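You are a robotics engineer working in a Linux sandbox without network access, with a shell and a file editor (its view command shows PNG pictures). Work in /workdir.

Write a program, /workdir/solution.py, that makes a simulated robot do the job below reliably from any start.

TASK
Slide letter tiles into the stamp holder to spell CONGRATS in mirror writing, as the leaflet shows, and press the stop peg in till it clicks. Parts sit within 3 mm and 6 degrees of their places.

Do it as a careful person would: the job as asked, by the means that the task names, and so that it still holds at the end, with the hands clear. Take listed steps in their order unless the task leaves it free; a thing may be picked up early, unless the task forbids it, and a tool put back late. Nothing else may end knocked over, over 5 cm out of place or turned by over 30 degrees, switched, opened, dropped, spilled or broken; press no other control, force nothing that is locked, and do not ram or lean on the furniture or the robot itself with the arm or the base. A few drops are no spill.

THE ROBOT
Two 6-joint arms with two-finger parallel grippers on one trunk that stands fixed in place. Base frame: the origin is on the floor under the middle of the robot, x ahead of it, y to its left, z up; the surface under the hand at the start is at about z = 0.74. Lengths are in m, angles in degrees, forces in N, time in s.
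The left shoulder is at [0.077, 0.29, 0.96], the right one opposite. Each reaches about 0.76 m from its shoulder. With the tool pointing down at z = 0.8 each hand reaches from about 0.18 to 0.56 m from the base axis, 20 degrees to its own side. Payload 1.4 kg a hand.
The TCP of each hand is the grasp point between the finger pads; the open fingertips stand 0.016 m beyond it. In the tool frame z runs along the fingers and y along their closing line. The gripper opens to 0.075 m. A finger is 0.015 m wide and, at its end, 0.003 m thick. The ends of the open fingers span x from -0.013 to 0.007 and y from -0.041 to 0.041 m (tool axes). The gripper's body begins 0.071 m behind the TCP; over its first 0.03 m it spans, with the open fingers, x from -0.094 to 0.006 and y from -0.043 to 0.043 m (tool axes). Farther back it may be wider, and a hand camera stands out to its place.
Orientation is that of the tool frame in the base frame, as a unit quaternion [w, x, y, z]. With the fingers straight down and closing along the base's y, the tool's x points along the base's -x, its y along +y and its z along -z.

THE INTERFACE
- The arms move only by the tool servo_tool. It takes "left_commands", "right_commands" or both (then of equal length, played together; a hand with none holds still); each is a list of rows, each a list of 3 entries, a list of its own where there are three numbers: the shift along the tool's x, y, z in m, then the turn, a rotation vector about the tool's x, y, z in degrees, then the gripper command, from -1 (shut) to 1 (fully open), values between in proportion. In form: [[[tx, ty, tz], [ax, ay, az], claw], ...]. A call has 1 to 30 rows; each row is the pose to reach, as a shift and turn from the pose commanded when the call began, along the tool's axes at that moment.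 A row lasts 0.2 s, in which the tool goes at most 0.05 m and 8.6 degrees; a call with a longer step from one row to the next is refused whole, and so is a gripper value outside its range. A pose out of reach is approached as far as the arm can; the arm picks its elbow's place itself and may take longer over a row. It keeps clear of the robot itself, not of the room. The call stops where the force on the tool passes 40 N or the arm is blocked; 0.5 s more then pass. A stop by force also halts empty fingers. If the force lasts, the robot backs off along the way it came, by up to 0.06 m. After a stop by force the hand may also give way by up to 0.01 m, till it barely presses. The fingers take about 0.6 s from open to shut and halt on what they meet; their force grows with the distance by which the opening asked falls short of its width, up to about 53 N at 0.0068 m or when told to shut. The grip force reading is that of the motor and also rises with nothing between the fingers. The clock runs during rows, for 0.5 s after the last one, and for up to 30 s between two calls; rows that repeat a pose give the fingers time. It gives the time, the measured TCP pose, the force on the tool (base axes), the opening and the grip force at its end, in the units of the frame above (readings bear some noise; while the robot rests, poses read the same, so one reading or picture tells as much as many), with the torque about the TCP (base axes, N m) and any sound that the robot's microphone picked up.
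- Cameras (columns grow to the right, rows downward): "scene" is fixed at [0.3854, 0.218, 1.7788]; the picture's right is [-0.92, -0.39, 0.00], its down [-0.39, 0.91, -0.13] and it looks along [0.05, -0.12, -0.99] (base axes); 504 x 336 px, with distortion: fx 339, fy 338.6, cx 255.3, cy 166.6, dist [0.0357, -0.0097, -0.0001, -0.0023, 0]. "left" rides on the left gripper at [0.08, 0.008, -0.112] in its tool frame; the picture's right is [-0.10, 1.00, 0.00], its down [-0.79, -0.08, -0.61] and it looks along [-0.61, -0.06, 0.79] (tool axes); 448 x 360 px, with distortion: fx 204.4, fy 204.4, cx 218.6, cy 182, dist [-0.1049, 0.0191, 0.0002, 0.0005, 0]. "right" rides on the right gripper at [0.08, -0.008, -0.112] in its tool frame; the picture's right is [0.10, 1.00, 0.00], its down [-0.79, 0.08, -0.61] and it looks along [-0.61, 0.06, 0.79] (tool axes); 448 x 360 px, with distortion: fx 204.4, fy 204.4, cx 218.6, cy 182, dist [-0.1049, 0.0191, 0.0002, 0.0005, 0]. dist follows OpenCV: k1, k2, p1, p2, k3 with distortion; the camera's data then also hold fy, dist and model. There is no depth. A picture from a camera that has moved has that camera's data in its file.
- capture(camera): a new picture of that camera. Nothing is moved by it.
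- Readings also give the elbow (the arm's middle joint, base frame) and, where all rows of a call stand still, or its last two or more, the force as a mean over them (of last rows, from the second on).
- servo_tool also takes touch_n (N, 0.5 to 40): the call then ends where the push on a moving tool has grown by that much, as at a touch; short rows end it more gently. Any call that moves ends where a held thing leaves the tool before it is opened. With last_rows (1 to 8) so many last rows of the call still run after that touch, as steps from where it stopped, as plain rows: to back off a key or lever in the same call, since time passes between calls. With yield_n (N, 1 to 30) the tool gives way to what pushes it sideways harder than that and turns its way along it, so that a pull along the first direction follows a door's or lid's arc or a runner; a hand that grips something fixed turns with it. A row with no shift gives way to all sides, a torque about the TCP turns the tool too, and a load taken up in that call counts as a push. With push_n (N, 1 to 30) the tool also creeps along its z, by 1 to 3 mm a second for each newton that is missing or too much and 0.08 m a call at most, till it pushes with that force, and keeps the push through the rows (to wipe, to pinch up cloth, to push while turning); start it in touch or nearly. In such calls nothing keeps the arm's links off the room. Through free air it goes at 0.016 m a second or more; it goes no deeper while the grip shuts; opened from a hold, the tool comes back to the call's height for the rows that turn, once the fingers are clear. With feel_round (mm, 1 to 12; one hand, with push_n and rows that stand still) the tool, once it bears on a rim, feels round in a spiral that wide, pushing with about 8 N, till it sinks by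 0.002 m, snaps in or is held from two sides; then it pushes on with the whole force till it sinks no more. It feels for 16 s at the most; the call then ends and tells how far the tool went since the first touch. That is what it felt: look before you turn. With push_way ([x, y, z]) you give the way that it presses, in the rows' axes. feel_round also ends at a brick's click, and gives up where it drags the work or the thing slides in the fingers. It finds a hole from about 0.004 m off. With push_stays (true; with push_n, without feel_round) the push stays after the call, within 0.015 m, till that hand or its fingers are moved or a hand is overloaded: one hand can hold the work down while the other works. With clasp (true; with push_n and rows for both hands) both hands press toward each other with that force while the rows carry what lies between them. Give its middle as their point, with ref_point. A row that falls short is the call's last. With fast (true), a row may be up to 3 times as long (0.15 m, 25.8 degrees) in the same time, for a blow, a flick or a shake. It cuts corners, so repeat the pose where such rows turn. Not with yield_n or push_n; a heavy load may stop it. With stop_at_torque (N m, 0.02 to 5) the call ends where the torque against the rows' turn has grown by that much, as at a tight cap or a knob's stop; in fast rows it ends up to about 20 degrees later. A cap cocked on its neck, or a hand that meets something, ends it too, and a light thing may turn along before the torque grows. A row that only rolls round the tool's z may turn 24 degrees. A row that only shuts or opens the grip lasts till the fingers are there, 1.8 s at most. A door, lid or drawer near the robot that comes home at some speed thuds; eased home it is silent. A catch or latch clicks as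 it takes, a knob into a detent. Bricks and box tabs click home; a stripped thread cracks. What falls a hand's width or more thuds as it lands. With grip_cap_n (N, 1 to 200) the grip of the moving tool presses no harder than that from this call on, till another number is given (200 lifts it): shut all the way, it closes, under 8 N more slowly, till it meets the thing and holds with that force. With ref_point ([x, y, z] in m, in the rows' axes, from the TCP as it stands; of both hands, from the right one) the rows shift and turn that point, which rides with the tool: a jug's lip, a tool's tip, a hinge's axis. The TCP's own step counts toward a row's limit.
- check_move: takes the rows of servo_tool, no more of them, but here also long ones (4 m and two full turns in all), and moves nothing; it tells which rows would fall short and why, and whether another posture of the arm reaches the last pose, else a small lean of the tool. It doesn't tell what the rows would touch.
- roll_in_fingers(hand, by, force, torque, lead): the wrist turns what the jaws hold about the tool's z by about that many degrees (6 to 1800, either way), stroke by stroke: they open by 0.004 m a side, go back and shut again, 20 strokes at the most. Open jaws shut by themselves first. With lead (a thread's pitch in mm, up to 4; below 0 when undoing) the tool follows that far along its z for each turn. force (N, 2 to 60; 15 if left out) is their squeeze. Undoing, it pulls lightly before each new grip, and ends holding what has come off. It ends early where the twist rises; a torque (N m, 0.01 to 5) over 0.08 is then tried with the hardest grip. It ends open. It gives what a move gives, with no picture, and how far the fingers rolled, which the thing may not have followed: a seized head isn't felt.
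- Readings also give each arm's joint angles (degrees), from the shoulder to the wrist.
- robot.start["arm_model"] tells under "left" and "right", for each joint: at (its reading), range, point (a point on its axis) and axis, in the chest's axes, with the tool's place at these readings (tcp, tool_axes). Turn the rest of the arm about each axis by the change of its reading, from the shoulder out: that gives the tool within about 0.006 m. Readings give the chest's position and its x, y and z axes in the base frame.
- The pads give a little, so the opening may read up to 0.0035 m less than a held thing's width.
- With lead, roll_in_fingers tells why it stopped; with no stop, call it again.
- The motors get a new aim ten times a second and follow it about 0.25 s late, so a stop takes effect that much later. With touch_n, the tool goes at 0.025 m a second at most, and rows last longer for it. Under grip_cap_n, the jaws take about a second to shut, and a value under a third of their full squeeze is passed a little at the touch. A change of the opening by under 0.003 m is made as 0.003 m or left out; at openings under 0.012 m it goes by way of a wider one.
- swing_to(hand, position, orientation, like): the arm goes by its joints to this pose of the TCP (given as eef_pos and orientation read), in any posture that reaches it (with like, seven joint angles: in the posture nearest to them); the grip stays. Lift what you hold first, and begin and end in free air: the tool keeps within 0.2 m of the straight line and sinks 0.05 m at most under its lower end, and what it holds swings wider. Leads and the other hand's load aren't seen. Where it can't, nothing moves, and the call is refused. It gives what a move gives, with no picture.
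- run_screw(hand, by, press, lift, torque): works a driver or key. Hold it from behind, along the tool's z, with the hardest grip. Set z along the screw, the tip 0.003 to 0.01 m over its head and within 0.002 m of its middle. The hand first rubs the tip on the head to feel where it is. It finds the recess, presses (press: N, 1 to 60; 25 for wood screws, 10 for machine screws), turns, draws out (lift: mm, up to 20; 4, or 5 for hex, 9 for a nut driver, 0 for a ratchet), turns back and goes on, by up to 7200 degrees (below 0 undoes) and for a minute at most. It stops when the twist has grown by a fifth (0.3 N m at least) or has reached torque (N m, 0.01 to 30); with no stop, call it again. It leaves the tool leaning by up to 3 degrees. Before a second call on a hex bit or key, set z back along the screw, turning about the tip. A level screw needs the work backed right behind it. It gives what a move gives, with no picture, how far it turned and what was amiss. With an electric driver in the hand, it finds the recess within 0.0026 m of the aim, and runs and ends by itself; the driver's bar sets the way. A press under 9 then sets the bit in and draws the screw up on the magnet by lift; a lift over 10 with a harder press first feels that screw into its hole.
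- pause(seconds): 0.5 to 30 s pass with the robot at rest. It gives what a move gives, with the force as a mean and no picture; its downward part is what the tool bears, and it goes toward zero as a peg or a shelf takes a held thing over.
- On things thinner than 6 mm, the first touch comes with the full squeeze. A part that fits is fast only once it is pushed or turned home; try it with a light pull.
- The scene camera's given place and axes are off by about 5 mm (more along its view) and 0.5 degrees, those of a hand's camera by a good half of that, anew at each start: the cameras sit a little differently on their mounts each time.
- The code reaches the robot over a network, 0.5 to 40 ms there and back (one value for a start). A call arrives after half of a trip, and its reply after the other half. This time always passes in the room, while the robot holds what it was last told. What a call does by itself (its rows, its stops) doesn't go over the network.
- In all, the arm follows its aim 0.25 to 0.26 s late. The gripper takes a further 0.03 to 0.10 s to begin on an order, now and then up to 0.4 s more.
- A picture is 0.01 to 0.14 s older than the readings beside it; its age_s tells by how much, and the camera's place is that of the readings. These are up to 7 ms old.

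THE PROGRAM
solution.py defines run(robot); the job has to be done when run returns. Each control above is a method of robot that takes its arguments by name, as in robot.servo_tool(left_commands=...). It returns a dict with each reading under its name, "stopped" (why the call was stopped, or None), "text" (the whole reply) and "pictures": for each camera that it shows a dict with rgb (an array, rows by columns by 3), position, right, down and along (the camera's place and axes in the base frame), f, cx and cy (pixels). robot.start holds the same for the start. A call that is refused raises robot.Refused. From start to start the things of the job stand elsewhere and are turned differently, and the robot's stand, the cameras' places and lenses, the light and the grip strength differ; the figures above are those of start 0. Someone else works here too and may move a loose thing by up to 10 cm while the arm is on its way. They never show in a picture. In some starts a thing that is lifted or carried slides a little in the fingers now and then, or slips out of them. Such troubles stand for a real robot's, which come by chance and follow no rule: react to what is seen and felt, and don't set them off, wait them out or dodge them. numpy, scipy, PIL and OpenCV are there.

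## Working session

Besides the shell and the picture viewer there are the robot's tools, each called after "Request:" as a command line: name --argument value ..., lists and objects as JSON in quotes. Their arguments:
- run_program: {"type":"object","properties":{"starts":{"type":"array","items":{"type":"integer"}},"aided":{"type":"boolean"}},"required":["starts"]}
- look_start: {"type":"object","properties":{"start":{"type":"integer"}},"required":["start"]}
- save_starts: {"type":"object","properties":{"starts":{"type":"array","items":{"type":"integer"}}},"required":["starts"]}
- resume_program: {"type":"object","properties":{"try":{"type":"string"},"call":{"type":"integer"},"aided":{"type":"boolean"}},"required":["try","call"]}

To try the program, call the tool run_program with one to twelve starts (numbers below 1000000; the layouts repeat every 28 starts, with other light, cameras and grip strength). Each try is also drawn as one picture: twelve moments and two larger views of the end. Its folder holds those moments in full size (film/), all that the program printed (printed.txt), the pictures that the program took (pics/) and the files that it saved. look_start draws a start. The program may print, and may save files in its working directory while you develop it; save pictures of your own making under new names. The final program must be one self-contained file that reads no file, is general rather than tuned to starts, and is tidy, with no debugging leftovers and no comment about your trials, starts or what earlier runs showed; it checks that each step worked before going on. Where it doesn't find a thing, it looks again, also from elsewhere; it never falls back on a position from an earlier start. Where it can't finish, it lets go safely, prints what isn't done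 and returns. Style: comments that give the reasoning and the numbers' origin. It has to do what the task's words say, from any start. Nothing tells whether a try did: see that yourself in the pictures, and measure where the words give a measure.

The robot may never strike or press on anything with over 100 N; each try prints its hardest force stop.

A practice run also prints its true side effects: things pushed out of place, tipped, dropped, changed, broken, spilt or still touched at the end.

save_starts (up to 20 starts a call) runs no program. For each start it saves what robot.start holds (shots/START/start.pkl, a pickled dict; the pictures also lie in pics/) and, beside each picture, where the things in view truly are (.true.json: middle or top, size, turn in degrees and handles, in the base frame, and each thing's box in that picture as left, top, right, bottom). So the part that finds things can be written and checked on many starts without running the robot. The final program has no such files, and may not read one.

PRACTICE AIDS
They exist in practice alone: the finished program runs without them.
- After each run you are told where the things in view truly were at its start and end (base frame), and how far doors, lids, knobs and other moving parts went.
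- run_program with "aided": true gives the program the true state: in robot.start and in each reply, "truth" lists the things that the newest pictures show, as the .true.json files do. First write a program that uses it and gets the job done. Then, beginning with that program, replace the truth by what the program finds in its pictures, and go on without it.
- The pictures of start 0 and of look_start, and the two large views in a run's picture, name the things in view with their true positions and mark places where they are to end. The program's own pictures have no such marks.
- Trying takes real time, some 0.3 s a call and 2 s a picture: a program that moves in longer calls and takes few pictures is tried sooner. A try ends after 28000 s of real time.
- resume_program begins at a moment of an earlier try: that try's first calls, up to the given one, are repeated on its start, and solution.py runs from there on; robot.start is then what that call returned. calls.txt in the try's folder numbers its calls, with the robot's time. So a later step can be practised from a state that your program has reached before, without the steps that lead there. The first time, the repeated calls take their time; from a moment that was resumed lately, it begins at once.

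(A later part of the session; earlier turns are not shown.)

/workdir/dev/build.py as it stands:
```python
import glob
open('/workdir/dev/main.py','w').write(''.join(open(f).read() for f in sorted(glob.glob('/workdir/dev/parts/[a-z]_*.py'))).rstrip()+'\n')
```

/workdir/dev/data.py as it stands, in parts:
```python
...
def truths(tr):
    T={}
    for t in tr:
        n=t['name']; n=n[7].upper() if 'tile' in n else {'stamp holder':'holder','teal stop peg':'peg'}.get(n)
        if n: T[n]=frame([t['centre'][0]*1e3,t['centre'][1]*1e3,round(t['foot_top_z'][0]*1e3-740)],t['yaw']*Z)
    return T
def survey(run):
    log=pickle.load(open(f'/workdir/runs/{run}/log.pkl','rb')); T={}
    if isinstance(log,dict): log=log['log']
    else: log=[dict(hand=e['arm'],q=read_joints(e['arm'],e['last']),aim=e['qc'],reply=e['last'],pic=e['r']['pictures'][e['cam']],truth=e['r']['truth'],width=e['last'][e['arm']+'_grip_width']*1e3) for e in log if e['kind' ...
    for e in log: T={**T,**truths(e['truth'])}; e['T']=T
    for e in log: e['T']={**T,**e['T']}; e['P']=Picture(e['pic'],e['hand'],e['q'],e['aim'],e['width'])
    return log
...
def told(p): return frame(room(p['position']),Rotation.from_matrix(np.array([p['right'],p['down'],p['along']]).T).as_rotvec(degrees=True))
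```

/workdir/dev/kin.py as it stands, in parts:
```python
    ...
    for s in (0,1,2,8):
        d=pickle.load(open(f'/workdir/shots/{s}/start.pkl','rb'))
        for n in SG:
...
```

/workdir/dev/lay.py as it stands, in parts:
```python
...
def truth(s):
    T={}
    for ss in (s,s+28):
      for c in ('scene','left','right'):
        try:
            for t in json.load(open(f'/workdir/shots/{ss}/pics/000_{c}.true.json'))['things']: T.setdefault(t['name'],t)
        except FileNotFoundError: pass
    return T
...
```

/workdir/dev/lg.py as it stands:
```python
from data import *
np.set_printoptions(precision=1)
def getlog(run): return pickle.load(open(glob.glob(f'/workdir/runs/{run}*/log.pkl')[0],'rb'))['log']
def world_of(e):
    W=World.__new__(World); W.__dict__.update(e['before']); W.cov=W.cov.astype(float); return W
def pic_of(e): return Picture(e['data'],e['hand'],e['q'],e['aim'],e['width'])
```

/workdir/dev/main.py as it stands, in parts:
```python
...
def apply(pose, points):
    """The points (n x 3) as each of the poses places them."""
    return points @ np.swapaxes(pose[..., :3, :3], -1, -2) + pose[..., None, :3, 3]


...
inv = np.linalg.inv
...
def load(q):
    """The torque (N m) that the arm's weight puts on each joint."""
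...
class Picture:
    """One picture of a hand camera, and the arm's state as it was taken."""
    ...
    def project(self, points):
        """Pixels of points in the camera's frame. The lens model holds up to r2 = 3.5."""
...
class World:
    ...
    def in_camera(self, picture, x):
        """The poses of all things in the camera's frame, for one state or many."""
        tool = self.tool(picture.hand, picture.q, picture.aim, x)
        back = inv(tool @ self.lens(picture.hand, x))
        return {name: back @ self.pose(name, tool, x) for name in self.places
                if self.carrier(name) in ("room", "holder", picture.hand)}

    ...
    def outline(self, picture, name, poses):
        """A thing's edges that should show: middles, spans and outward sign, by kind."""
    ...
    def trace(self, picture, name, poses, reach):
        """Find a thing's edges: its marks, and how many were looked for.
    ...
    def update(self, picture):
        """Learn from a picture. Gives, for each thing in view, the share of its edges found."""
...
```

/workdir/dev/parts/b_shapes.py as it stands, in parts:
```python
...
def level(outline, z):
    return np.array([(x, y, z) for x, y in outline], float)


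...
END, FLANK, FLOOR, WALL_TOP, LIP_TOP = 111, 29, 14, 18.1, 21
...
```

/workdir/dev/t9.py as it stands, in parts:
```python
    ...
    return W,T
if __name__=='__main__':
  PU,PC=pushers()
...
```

```bash
cd /workdir/dev; cat > show.py <<'EOF'
from lg import *
import cv2
# usage: show.py run n1 n2 ...   draws the sought edges of the named thing (green: found, red: missed)
def panel(e,sc=5,half=45,name=None):
    W=world_of(e); P=pic_of(e); sh=W.update(P); name=name or e['name']
    poses=W.in_camera(P,W.x); rgb=np.asarray(e['data']['rgb'],np.uint8)[...,::-1]
    c=P.project(apply(poses[name],np.array([[0,0,10.]])))[0] if name in poses else P.size/2
    M=np.array([[-sc,0,sc*(half+c[0])],[0,-sc,sc*(half+c[1])]],float)
    raw=cv2.warpAffine(rgb,M,(2*half*sc,2*half*sc),flags=cv2.INTER_CUBIC); im=raw.copy()
    def dot(p,col,r=2):
        for u in p: cv2.circle(im,tuple(np.round(M@[*u,1]).astype(int)),r,col,-1)
    for n in poses:
        for kind,pts,sp in W.outline(P,n,poses): dot(P.project(apply(poses[n],pts)),(0,0,255) if n==name else (0,128,255),3 if n==name else 2)
        m,s=W.trace(P,n,poses,0)
        if s: dot(m[2],(0,255,0))
    cv2.putText(im,f"{e['n']} {e['where']} {name} {sh.get(name,-1):.2f}",(4,16),0,0.55,(0,255,255),1)
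    return np.vstack([raw,im])
if __name__=='__main__':
    ims=[]
    for a in sys.argv[1:]:
        if '_' in a: L={e['n']:e for e in getlog(a) if e['kind']=='snap'}
        else: ims.append(panel(L[int(a)]))
    cv2.imwrite('/workdir/dev/m.png',np.hstack(ims))
EOF
python show.py 017_start12 54 127 158 017_start9 140
```

```text
(no output)
```

View /workdir/dev/m.png

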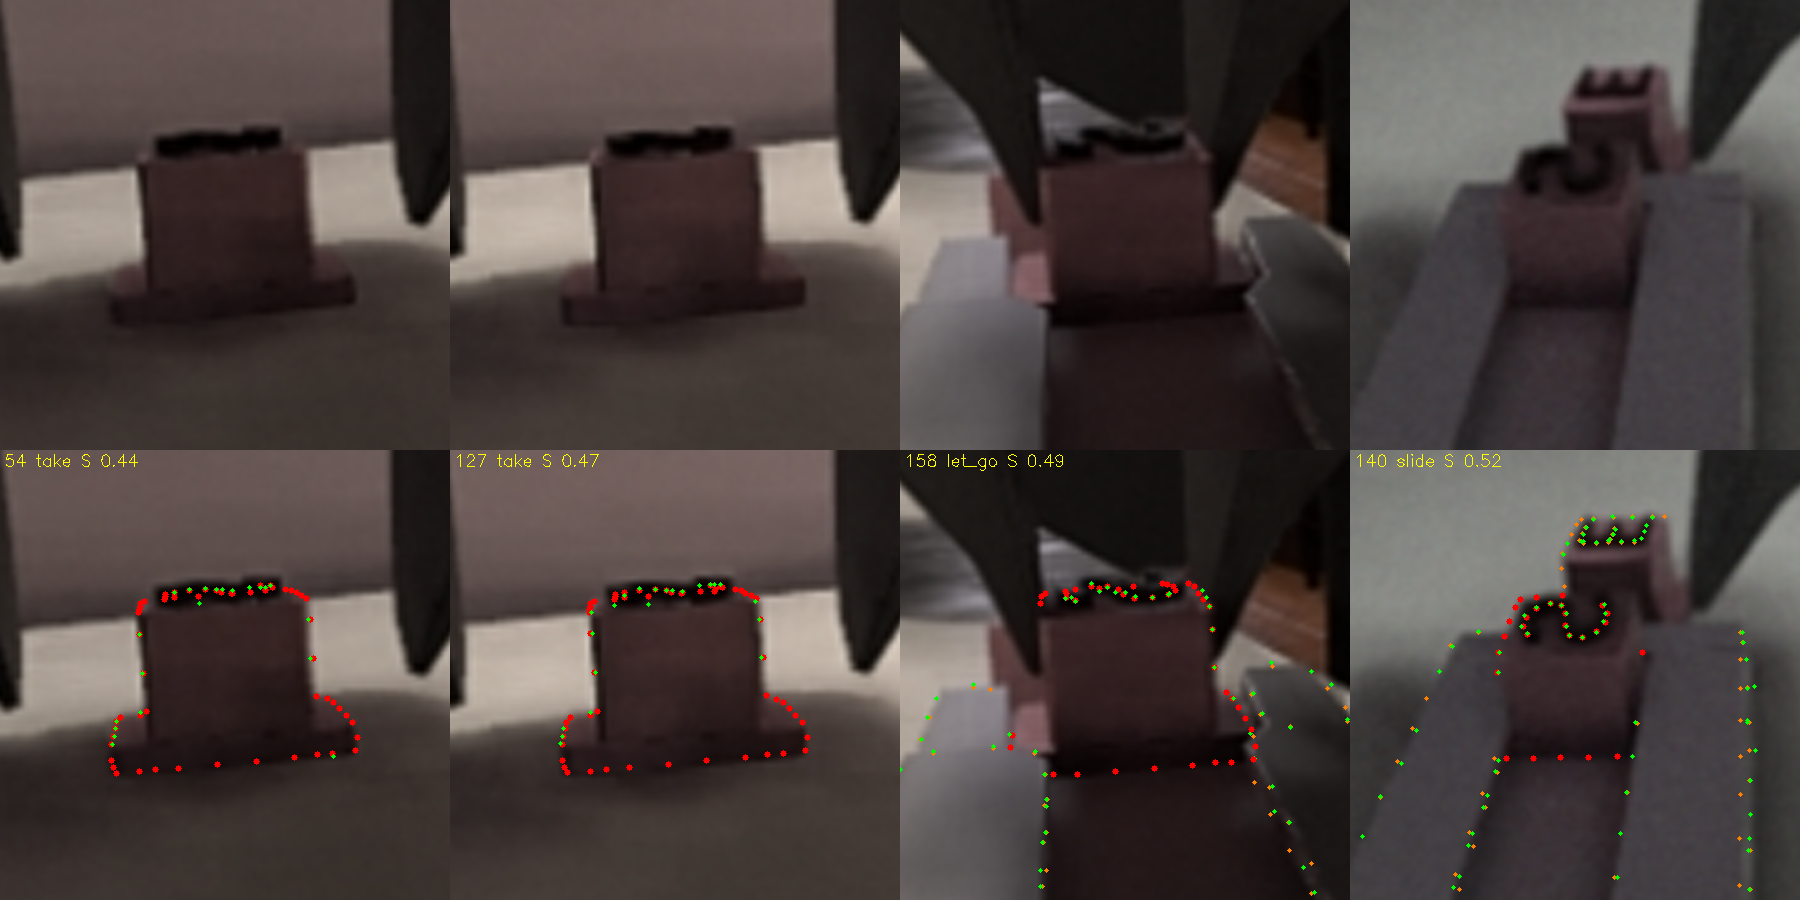

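```bash
cd /workdir/dev; python show.py 017_start9 55 67 70 85
```

```text
(no output)
```

View /workdir/dev/m.png

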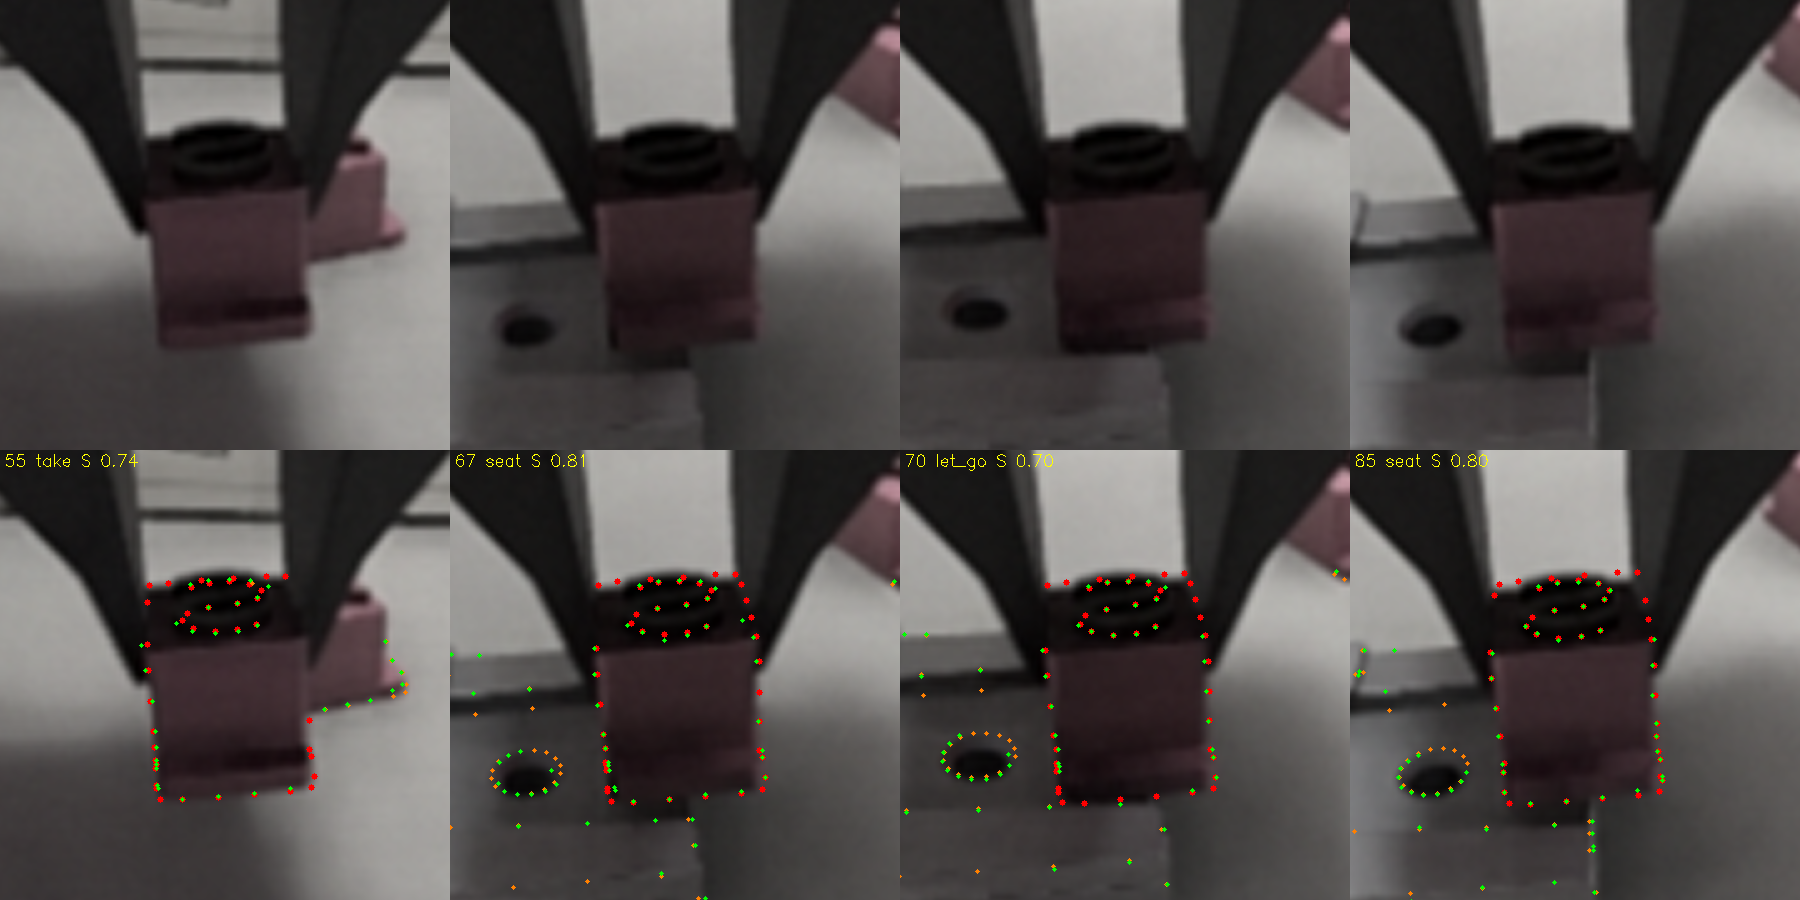

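```bash
cd /workdir; grep -v survey runs/017_start22/trace.txt | cut -c1-200; echo; grep -v survey runs/017_start16/trace.txt | cut -c1-170
```

```text
== take ['S'] at call 38
  43 take l S w54.5 share 0.88 h -1.00 inhand [44.4 -6.5 48.2] true [-159.7 -275.1] z0 yaw-168 tilt0 F [-1.9  1.7  0. ] strain [-0.3  0.8 -0.6  0.3  0.4  0.3]
  46 take l S w54.5 share 0.34 h -1.00 inhand [ 8.1 -1.2 22. ] true [-159.7 -275.1] z0 yaw-168 tilt0 F [-4.6  2.6  2.1] strain [ 0.3  1.8 -0.3 -1.1  0.9  0.7]
!! trouble S is not where it should be
== recover [] at call 46
  50 recover l  w54.5  F [-3.6  2.9 -0.4] strain [-0.1 -0.1 -0.  -0.2 -0.1  0. ]
== search ['S'] at call 50
  55 search r S w0.0 share 1.00 h -1.00 est [-158.4 -277.8    0.    -0.    -0.  -168. ] true [-159.7 -275.1] z0 yaw-168 tilt0 F [0.5 0.4 0.5] strain [ 0.1  0.3 -0.2  0.8  0.8 -1. ]
== take ['S'] at call 55
  60 take l S w54.5 share 0.84 h -1.00 inhand [48.9 -6.1 49.1] true [-159.7 -275.1] z0 yaw-168 tilt0 F [-5.   3.8  0.7] strain [-0.1  1.  -0.2  0.2  0.6  0.4]
  63 take l S w54.5 share 0.33 h -1.00 inhand [13.5 -1.5 22.4] true [-159.7 -275.1] z0 yaw-168 tilt0 F [ 0.5 -0.7  2.3] strain [-0.1  1.8  0.8 -0.7 -0.7 -0.4]
!! trouble S is not where it should be
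== recover [] at call 63
  67 recover l  w54.5  F [-0.8  1.   0.7] strain [ 0.1 -0.2  0.  -0.1  0.1 -0. ]
== search ['S'] at call 67
  72 search r S w0.0 share 1.00 h -1.00 est [-158.7 -277.7    0.    -0.    -0.  -168.3] true [-159.7 -275.1] z0 yaw-168 tilt0 F [-2.1 -2.2 -0.4] strain [ 0.2  0.3 -1.1  0.1  0.9 -0.7]
== take ['S'] at call 72
  77 take l S w54.5 share 0.83 h -1.00 inhand [41.7 -5.  47.1] true [-159.7 -275.1] z0 yaw-168 tilt0 F [-6.   4.8  0.1] strain [-0.1  0.8 -0.9  0.5  0.6  0.4]
  81 take l S w54.5 share 0.39 h -1.00 inhand [13.2 -1.5 23.8] true [-159.7 -275.1] z0 yaw-168 tilt0 F [-5.2  5.4  1.8] strain [-0.1  1.9 -0.9 -0.8 -0.7 -0.9]
!! trouble S is not where it should be
== recover [] at call 81
  85 recover l  w54.5  F [-1.9  1.4 -0.5] strain [ 0.1 -0.2  0.1 -0.1  0.1  0.1]
== search ['S'] at call 85
  90 search r S w0.0 share 1.00 h -1.00 est [-158.8 -277.9    0.     0.     0.    12.7] true [-159.7 -275.1] z0 yaw-168 tilt0 F [-3.1 -3.1 -1.9] strain [ 0.3  0.4 -0.9 -0.2  0.4 -0.8]
== take ['S'] at call 90
  92 take r S w54.0 share 0.73 h -1.00 inhand [24.2  5.7 45.9] true [-159.7 -275.1] z0 yaw-168 tilt0 F [-1.9 -2.2 -0.6] strain [ 0.2 -0.4 -0.  -0.9  1.2  0.7]
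  95 take r S w54.0 share 0.62 h -1.00 inhand [12.1 -1.9 23.3] true [-159.7 -275.1] z0 yaw-168 tilt0 F [-5.7 -3.   0.9] strain [-0.1  1.3  0.1 -1.3  1.   0.8]
  98 take r S w20.9 share 0.74 h -1.00 inhand [12.9 -0.1 22.7] true [-159.  -274.5] z26 yaw-169 tilt0 F [-0.3  0.  -0.2] strain [-0.1 -2.6 -0.4  0.4 -0.8 -0.9]
== seat ['S'] at call 98
== stand_down ['S'] at call 98
 100 stand_down r S w20.9 share 0.78 h 0.80 est [-254.4  -48.5   23.2    0.1    0.1   87.7] true [-251.9  -47.2] z22 yaw-92 tilt3 F [ 0.6 -0.1  0.9] strain [ 0.1  1.1  0.6 -1.5 -0.6 -0.7]
 104 stand_down r S w37.9 share 0.97 h 0.80 est [-246.6  -47.6    0.     0.     0.    89.2] true [-246.2  -45.9] z0 yaw-91 tilt0 F [-1.3  0.2 -2.8] strain [-0.2 -1.6 -0.7  0.8  0.6  0.9]
== take ['S'] at call 104
 109 take l S w54.5 share 1.00 h 0.97 inhand [ 8.7 -3.3 57. ] true [-246.2  -45.9] z0 yaw-91 tilt0 F [-1.6  1.  -0.1] strain [-0.2  0.4 -0.7  0.4  0.3  0.5]
 112 take l S w54.5 share 0.83 h 1.00 inhand [ 4.  -0.1 27. ] true [-246.2  -45.9] z0 yaw-91 tilt0 F [-0.8 -0.9  2.6] strain [ 0.3  1.5  0.8 -0.9  0.9  0.2]
 114 take l S w54.5 share 0.83 h 1.00 inhand [ 4.  -0.1 24.9] true [-246.2  -45.9] z0 yaw-91 tilt0 F [ 0.1 -0.9  0.9] strain [ 0.3  1.3  1.1 -0.9  0.9  0.2]
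 117 take l S w21.1 share 0.63 h 0.96 inhand [ 2.2  0.3 24.3] true [-245.5  -45.2] z27 yaw-91 tilt0 F [ 0.2  1.  -2.3] strain [-0.3 -1.9 -1.   0.6 -0.7  0.1]
== seat ['S'] at call 117
== stand_down ['S'] at call 117
 119 stand_down l S w21.1 share 0.60 h 1.00 est [-235.   -38.7   24.     0.2    0.4   92.3] true [-234.7  -37.6] z24 yaw-87 tilt1 F [ 0.2 -0.2  0.2] strain [ 0.2 -0.4 -0.1  0.  -0.3 -0.5]
 123 stand_down l S w37.9 share 0.96 h 0.98 est [-235.   -38.4    0.     0.     0.    93. ] true [-234.   -36.9] z0 yaw-87 tilt0 F [ 0.1  1.5 -3.2] strain [-0.2 -1.7 -1.   0.6  0.7  0.7]
== take ['S'] at call 123
 125 take l S w54.0 share 0.74 h 0.88 inhand [11.2  1.1 51.6] true [-234.   -36.9] z0 yaw-87 tilt0 F [ 1.3 -1.4 -1.4] strain [ 0.1 -0.8  0.3 -0.9  0.2  0.1]
 128 take l S w54.0 share 0.56 h 0.96 inhand [ 5.1  0.9 25.9] true [-234.   -36.9] z0 yaw-87 tilt0 F [-0.4  0.1  1. ] strain [ 0.3  1.2  0.8 -0.9  0.9  0.4]
 131 take l S w21.1 share 0.67 h 0.90 inhand [ 5.3  0.3 25.4] true [-234.7  -36.2] z27 yaw-87 tilt0 F [-0.6  0.4 -2.7] strain [-0.3 -1.7 -1.1  0.9 -0.7 -0.3]
== seat ['S'] at call 131
 133 seat l S w21.1 share 0.77 h 0.98 est [ 72.7 -19.1  49.5   4.8   0.7 175.8] true [ 71.8 -19.6] z50 yaw-5 tilt4 F [-10.6  -6.6   3.7] strain [ 3.   2.1 -0.6 -2.7 -2.5 -0.3]
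 135 seat l S w21.1 share 0.74 h 0.96 est [ 74.7 -19.2  37.6   4.4   0.9 177.5] true [ 73.2 -19.7] z38 yaw-3 tilt4 F [-11.3  -9.5   7. ] strain [ 3.5  3.3  0.3 -4.6 -3.   1. ]
  call 139 servo_tool ['the left forearm leant on something, up to 6 N']
  call 141 servo_tool ['the left forearm leant on something, up to 4 N']
  call 142 servo_tool ['the left forearm leant on something, up to 5 N']
  call 143 servo_tool ['the left forearm leant on something, up to 5 N']
 144 seat l S w21.1 share 0.72 h 0.95 est [ 75.8 -15.8  31.9   4.1  -0.5 177.8] true [ 72.6 -16.1] z32 yaw-3 tilt4 F [-11.3 -11.1   5.6] strain [ 4.9  3.4  0.4 -5.1 -3.4  0.9]
  call 145 servo_tool ['the left forearm leant on something, up to 7 N']
  call 152 servo_tool ['the left forearm leant on something, up to 6 N']
 153 seat l S w21.1 share 0.72 h 1.00 est [ 74.7 -12.5  30.6   4.6  -1.9 176.7] true [ 72.6 -13.3] z31 yaw-4 tilt5 F [-13.5 -12.    7.9] strain [ 5.   4.1  0.4 -4.3 -3.5  1.5]
  call 154 servo_tool ['the left forearm leant on something, up to 7 N']
  call 155 servo_tool ['the left forearm leant on something, up to 6 N']
  call 159 servo_tool ['the left forearm leant on something, up to 6 N']
  call 160 servo_tool ['the left forearm leant on something, up to 7 N']
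  call 161 servo_tool ['the left forearm leant on something, up to 7 N']
 162 seat l S w21.1 share 0.72 h 0.99 est [ 74.6 -12.2  30.4   4.7  -2.1 176.7] true [ 71.9 -12.6] z31 yaw-4 tilt5 F [-11.3 -12.    9.3] strain [ 4.9  4.   0.6 -5.5 -3.5  1.5]
  call 171 servo_tool ['the left forearm leant on something, up to 13 N']
  call 172 servo_tool ['the left forearm leant on something, up to 12 N']
 173 let_go l S w21.1 share 0.74 h 0.97 est [ 76.1  -9.3  20.6   1.6   1.  178.5] true [75.5 -9.1] z21 yaw-3 tilt3 F [ 6.2 -3.   2.7] strain [ 1.5 -1.3  1.8 -2.5 -2.2 -1. ]
!! trouble S did not go in between the bay's walls
== recover [] at call 173
 176 recover l S w21.1 share 0.76 h 0.91 est [  73.6   -8.4   57.1   -1.1    0.7 -179.8] true [74.1 -9.1] z56 yaw-3 tilt3 F [-1.2  0.3 -1.4] strain [-0.  -0.1 -0.  -0.1  0.1  0. ]
== seat ['S'] at call 176
  call 177 servo_tool ['the left forearm leant on something, up to 28 N', 'stops so far: 1', 'stopped in row 5 (left hand): the arm was blocked; the commanded pose is now the measured one']
!! trouble stopped in row 5 (left hand): the arm was blocked; the commanded pose is now the measured one
  call 178 servo_tool ['stops so far: 1']
  call 179 swing_to ['stops so far: 1']
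end {}
cpu 16 calls 179

== search ['S'] at call 38
  42 search l S w0.0 share 1.00 h 0.85 est [-216.7  109.8    0.     0.     0.   158. ] true [-214.5  110.1] z0 yaw-24 tilt0 F [-4.2  1.7 -1.3] strain [-0.2  0.5 -0.7  0.5
== take ['S'] at call 42
== drag ['S'] at call 42
  45 drag l S w53.7 share 0.98 h -1.00 est [-216.1  109.4    0.     0.     0.   156.4] true [-214.5  110.1] z0 yaw-24 tilt0 F [ 0.7 -0.5  0.9] strain [ 0.1  1.6  1.  -1.2
  55 drag l S w53.7 share 1.00 h 1.00 est [-128.8   75.9    0.     0.     0.   131.4] true [-127.8   76.5] z0 yaw-49 tilt0 F [ 1.2 -1.1 -0.9] strain [ 0.2 -2.3 -0.5  0.8 
== take ['S'] at call 55
  57 take l S w37.8 share 0.82 h 0.98 inhand [23.9 -1.9 37.5] true [-127.8   76.5] z0 yaw-49 tilt0 F [-2.6  2.2  1.5] strain [-0.3  1.1  0.1 -0.5 -0.8  0.6]
  60 take l S w37.8 share 0.70 h 1.00 inhand [11.2 -2.2 21.9] true [-127.8   76.5] z0 yaw-49 tilt0 F [ 0.5 -1.3  2. ] strain [-0.3  1.3  1.7 -1.8 -0.8 -0.7]
  63 take l S w37.8 share 0.84 h 1.00 inhand [13.3  1.2 22. ] true [-127.8   76.5] z0 yaw-49 tilt0 F [-7.3  3.8  1.8] strain [-0.5  1.3 -0.7 -0.8 -0.8 -0.5]
  66 take l S w21.0 share 0.88 h 0.90 inhand [14.6  0.3 21.3] true [-126.8   78.5] z29 yaw-50 tilt1 F [-0.2 -1.3 -2.5] strain [ 0.2 -2.  -1.4  1.2  0.5  0.8]
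== seat ['S'] at call 66
== stand_down ['S'] at call 66
  68 stand_down l S w21.0 share 0.92 h 0.87 est [ 89.1 -80.5  20.9  -0.7   0.8  83.1] true [ 88.8 -79.6] z20 yaw-97 tilt2 F [0.5 0.1 1.7] strain [-0.5  0.9  0.7 -1.4 -0.2
  72 stand_down l S w38.1 share 0.98 h 0.78 est [ 89.6 -75.    0.    0.    0.   82.7] true [ 89.4 -75.4] z0 yaw-98 tilt0 F [-0.7 -0.9 -2.6] strain [ 0.2 -1.6 -1.4  1.4 -0
== take ['S'] at call 72
  77 take r S w53.7 share 0.96 h 0.73 inhand [13.2  5.1 56.3] true [ 89.4 -75.4] z0 yaw-98 tilt0 F [-0.3 -1.2  0.3] strain [ 0.3  0.2 -0.5  0.4 -0.5 -0.6]
  80 take r S w53.7 share 0.96 h 0.75 inhand [ 5.9  1.  27.4] true [ 89.4 -75.4] z0 yaw-98 tilt0 F [1.7 1.6 1.6] strain [-0.3  1.5  0.8 -0.7 -0.9 -0.7]
  82 take r S w53.7 share 0.96 h 0.81 inhand [ 3.9  0.3 24.8] true [ 89.4 -75.4] z0 yaw-98 tilt0 F [-0.9  0.1  1.8] strain [ 0.2  1.2  1.4 -1.5 -0.7 -0.7]
  85 take r S w21.0 share 0.86 h 0.84 inhand [ 3.8  0.  24.1] true [ 90.2 -74.8] z27 yaw-98 tilt0 F [-0.3 -0.7 -2.6] strain [-0.1 -1.6 -1.3  0.9  0.7  0.5]
== seat ['S'] at call 85
  87 seat r S w20.7 share 0.90 h 0.87 est [108.5  -2.7  47.3   0.6   0.6   0.8] true [108.2  -2.4] z46 yaw-179 tilt2 F [-2.5 -0.8 -0.9] strain [-0.2  0.1 -0.2  0.3  0.6  
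  89 seat r S w20.7 share 0.86 h 0.83 est [108.8  -2.9  23.4   0.8   0.2   0.4] true [108.2  -2.4] z21 yaw-180 tilt2 F [-0.3  0.   1.4] strain [-0.6  1.5  0.5 -0.5 -0.7  
  94 seat r S w20.7 share 0.81 h 0.83 est [111.    0.3  20.8   0.8  -0.   -0.3] true [110.8   0.9] z19 yaw-180 tilt3 F [-0.9  0.4  1.9] strain [-0.6  1.2  0.4 -0.4 -0.7  
  97 let_go r S w20.7 share 0.72 h 0.84 est [94.1 -0.1 16.7  0.2 -0.8  0.3] true [93.6  0.4] z14 yaw-180 tilt4 F [-5.4 -3.7  3. ] strain [ 0.5  2.1 -1.5 -0.3 -0.   1.1]
 100 let_go r S w37.8 share 0.89 h 0.86 est [94.2  0.2 14.   0.   0.  -0.3] true [93.6  0.4] z14 yaw-180 tilt0 F [ 0.3  1.3 -1.5] strain [-0.2 -1.9 -0.8  0.8  0.1 -0.6]
== slide ['S'] at call 100
 105 slide l S w54.0 share 0.69 h 0.95 est [94.   0.6 14.   0.   0.   0.2] true [93.6  0.4] z14 yaw-180 tilt0 F [-4.4  4.8 -0.6] strain [-0.4  0.8 -1.   0.7 -0.  -0.5]
 112 slide l S w54.0 share 0.74 h 0.95 est [-86.2  -0.1  14.    0.    0.    0.1] true [-85.6   0.6] z14 yaw178 tilt0 F [ 1. -1. -2.] strain [ 0.2 -1.7 -2.   1.4  0.6  0.4
!! trouble S stopped short of its place
== recover [] at call 112
 116 recover l  w54.0  F [-2.4  1.7 -0.1] strain [-0.1 -0.1  0.1 -0.2 -0.  -0.1]
== slide ['S'] at call 116
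 118 slide l S w54.0 share 0.69 h 0.90 est [-86.   -0.1  14.    0.    0.   -0.2] true [-85.6   0.6] z14 yaw178 tilt0 F [-0.6  0.7  0.2] strain [-0.3 -0.2  0.3  0.3 -0.5 -
 125 slide l S w54.3 share 0.80 h 0.86 est [-90.3   0.   14.    0.    0.   -0.3] true [-89.8   1.2] z14 yaw-180 tilt0 F [ 0.  -0.4 -1.8] strain [ 0.2 -2.3 -0.1  0.1  0.8 
== take ['T'] at call 125
 128 take l T w54.3 share 0.93 h 0.92 inhand [15.4 -0.1 51.1] true [ -47.1 -131.9] z0 yaw-85 tilt0 F [ 3.4 -2.1 -0.3] strain [ 0.4 -0.7  0.3  0.   0.7  0.8]
 130 take l T w54.3 share 0.91 h 0.79 inhand [ 7.2  1.4 25.2] true [ -47.1 -131.9] z0 yaw-85 tilt0 F [-0.2 -0.5  1.8] strain [ 0.5  1.6  0.3 -0.5  0.9  0.9]
 133 take l T w21.0 share 0.87 h 0.86 inhand [ 7.   0.  24.8] true [ -46.9 -130.5] z28 yaw-85 tilt0 F [-0.4  0.3 -2.3] strain [-0.3 -1.8 -0.9  0.8 -0.9 -0.4]
== seat ['T'] at call 133
 135 seat l T w20.7 share 0.81 h 0.91 est [110.    0.1  48.5   0.9  -0.6  -0.6] true [110.    0.2] z47 yaw-1 tilt0 F [-2.4  3.3 -0.1] strain [-0.1  0.2 -0.3 -0.  -0.6 -0.
 137 seat l T w20.7 share 0.73 h 0.86 est [109.2   4.1  28.2   1.3  -0.3   0.2] true [109.8   3.8] z27 yaw-1 tilt0 F [-2.5  1.9  1.3] strain [-0.4  1.7 -0.2 -1.  -0.8 -0.
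 139 seat l T w20.7 share 0.78 h 0.84 est [109.4   0.1  22.3   0.6  -0.    0.5] true [110.    0.2] z20 yaw0 tilt1 F [-3.1  3.5  0.7] strain [-0.4  1.6 -0.2  0.8 -0.4 -0.4
 142 let_go l T w20.7 share 0.74 h 0.85 est [96.2 -0.2 16.2  0.3 -1.5 -0.5] true [96.4  0. ] z14 yaw-2 tilt2 F [ 5.7 -6.   0.5] strain [ 0.6 -1.5  0.5 -0.8 -0.4  0.8]
 145 let_go l T w37.8 share 0.81 h 0.90 est [96.8  0.7 14.   0.   0.  -1.2] true [96.4  0. ] z14 yaw-1 tilt0 F [-0.7  0.1 -2.8] strain [-0.2 -1.5 -2.1  1.7  0.3 -0.5]
== slide ['T'] at call 145
 147 slide l T w53.7 share 0.53 h 0.98 est [96.7  0.4 14.   0.   0.  -1.3] true [96.4  0. ] z14 yaw-1 tilt0 F [-2.4  1.6  0.4] strain [-0.2  0.1 -0.2  0.3 -0.6 -0.7]
!! trouble T is not where it should be
== recover [] at call 147
 151 recover l  w53.7  F [-0.7  0.5  0.3] strain [ 0.1 -0.1  0.  -0.1  0.1  0. ]
== search ['T'] at call 151
 156 search r T w37.8 share 1.00 h 0.93 est [92.5  1.7  0.   0.   0.  -0.2] true [96.4  0. ] z14 yaw-1 tilt0 F [-3.3 -3.4 -1.2] strain [ 0.   0.6 -0.5  0.4  0.7 -0.8]
== take ['T'] at call 156
== drag ['T'] at call 156
!! trouble T is out of reach
== recover [] at call 156
 160 recover r  w37.8  F [ 0.7  0.3 -0.1] strain [ 0.  -0.1 -0.1  0.  -0.1  0.1]
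== take ['T'] at call 160
== drag ['T'] at call 160
!! trouble T is out of reach
== recover [] at call 160
 164 recover r  w37.8  F [ 0.1 -0.2 -0.9] strain [-0.   0.   0.  -0.  -0.  -0.1]
== take ['T'] at call 164
== drag ['T'] at call 164
!! trouble T is out of reach
== recover [] at call 164
 168 recover r  w37.8  F [ 0.1  0.  -0.4] strain [-0.  -0.1  0.1  0.  -0.   0. ]
== take ['T'] at call 168
== drag ['T'] at call 168
!! trouble T is out of reach
end {}
cpu 24 calls 170
```

View /workdir/runs/017_start22/film.png

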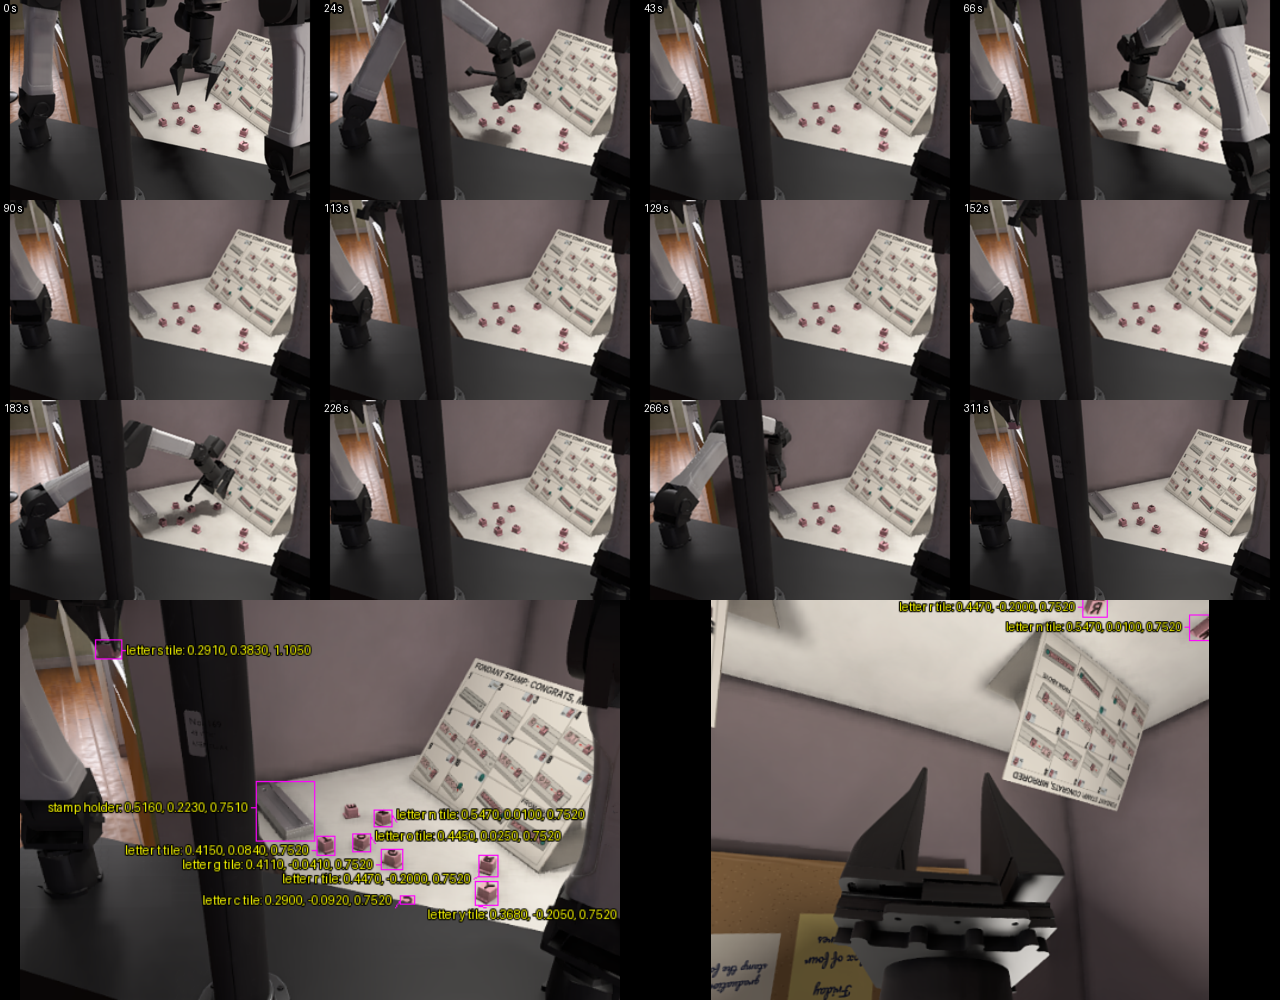

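```bash
cd /workdir/dev; cat lay.py | head -30; cat > lay3.py <<'EOF'
from data import *
import lay, cv2, json
def topdown(s,cell=3):
    st=pickle.load(open(f'/workdir/shots/{s}/start.pkl','rb')); d=st['pictures']['scene']
    P=Picture(d,'left',np.zeros(6),np.zeros(6),0); cam=told(d)
    xs=np.arange(1000,0,-cell); ys=np.arange(650,-650,-cell)
    sp=np.stack(np.meshgrid(xs,ys,[0.],indexing='ij'),-1)[:,:,0]
    px=P.project(apply(inv(cam),sp)).astype(np.float32)
    im=cv2.remap(np.asarray(d['rgb'],np.uint8)[...,::-1].copy(),px[...,0],px[...,1],cv2.INTER_LINEAR)
    T=truths(lay.truth(s).values())
    f=lambda p:(int((650-p[1])/cell),int((1000-p[0])/cell))
    for n,p in T.items():
        if n=='holder':
            c=apply(p,level([(-END,-FLANK),(END,-FLANK),(END,FLANK),(-END,FLANK)],0)); cv2.polylines(im,[np.array([f(a) for a in c])],True,(0,255,0),1); cv2.circle(im,f(apply(p,np.array([[100,0,0.]]))[0]),4,(0,0,255),-1)
        else: cv2.circle(im,f(p[:3,3]),4,(255,0,0),1)
    for y in (300,-300): cv2.circle(im,f((60,y)),4,(0,255,255),-1)
    cv2.putText(im,str(s),(4,16),0,0.6,(0,255,255),2)
    return im
if __name__=='__main__':
    ims=[topdown(int(s)) for s in sys.argv[1:]]
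    cv2.imwrite('m.png',np.vstack([np.hstack(ims[i:i+4]) for i in range(0,len(ims),4)]))
EOF
python lay3.py 0 1 2 7 9 12 16 22 6 11 15 18
```

```text
import pickle,json,numpy as np
def truth(s):
    T={}
    for ss in (s,s+28):
      for c in ('scene','left','right'):
        try:
            for t in json.load(open(f'/workdir/shots/{ss}/pics/000_{c}.true.json'))['things']: T.setdefault(t['name'],t)
        except FileNotFoundError: pass
    return T
if __name__=='__main__':
  B={'L':np.array([.06,.3]),'R':np.array([.06,-.3])}
  for s in range(28):
    T=truth(s); h=T['stamp holder']; c=np.array(h['centre'][:2]); a=np.radians(h['yaw']); u=np.array([np.cos(a),np.sin(a)])
    def rr(p): return '/'.join('%.0f'%(100*np.linalg.norm(p-B[k])) for k in 'LR')
    def ang(p): return '/'.join('%.0f'%((np.degrees(a-np.arctan2(*(p-B[k])[::-1]))+180)%360-180) for k in 'LR')
    bay=c+u*.09
    print(s,'bay',rr(bay),'ang',ang(bay),'end',rr(c-u*.09),'|',' '.join(l+' '+rr(np.array(T[f'letter {l} tile']['centre'][:2])) for l in 'stargnoc' if f'letter {l} tile' in T),'peg',rr(np.array(T['teal stop peg']['centre'][:2])))
  d=pickle.load(open('shots/0/start.pkl','rb'))
  for s in (0,1,2,8):
    d=pickle.load(open(f'shots/{s}/start.pkl','rb'))
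    for k in ('left','right'):
        m=d['arm_model'][k]; P=np.array(m['point']); A=np.array(m['axis']); X=np.array(m['tool_axes']); t=np.array(m['tcp'])
        print(k,m['at'],np.linalg.norm(np.diff(P,axis=0),axis=1).round(4),(X@(P[6]-t)).round(4),(X@(P[5]-t)).round(4),(X@(P[4]-t)).round(4), (np.array(d[k+'_eef_pos'])-t-d['chest position']).round(4))
  T=truth(8); print(T['stamp leaflet'])
  # nearest neighbours
  for s in range(28):
    T=truth(s); h=T['stamp holder']; c=np.array(h['centre'][:2]); a=np.radians(h['yaw']); R=np.array([[np.cos(a),np.sin(a)],[-np.sin(a),np.cos(a)]])
    P={n:np.array(t['centre'][:2]) for n,t in T.items() if 'tile' in n or 'block' in n}
    dd=sorted((round(np.linalg.norm(P[a]-P[b]),3),a[7],b[7]) for a in P for b in P if a<b)[:2]
    dh=sorted((round(float(np.linalg.norm(np.maximum(np.abs(R@(P[n]-c))-[.111,.029],0))),3),n[7]) for n in P)[:2]
```

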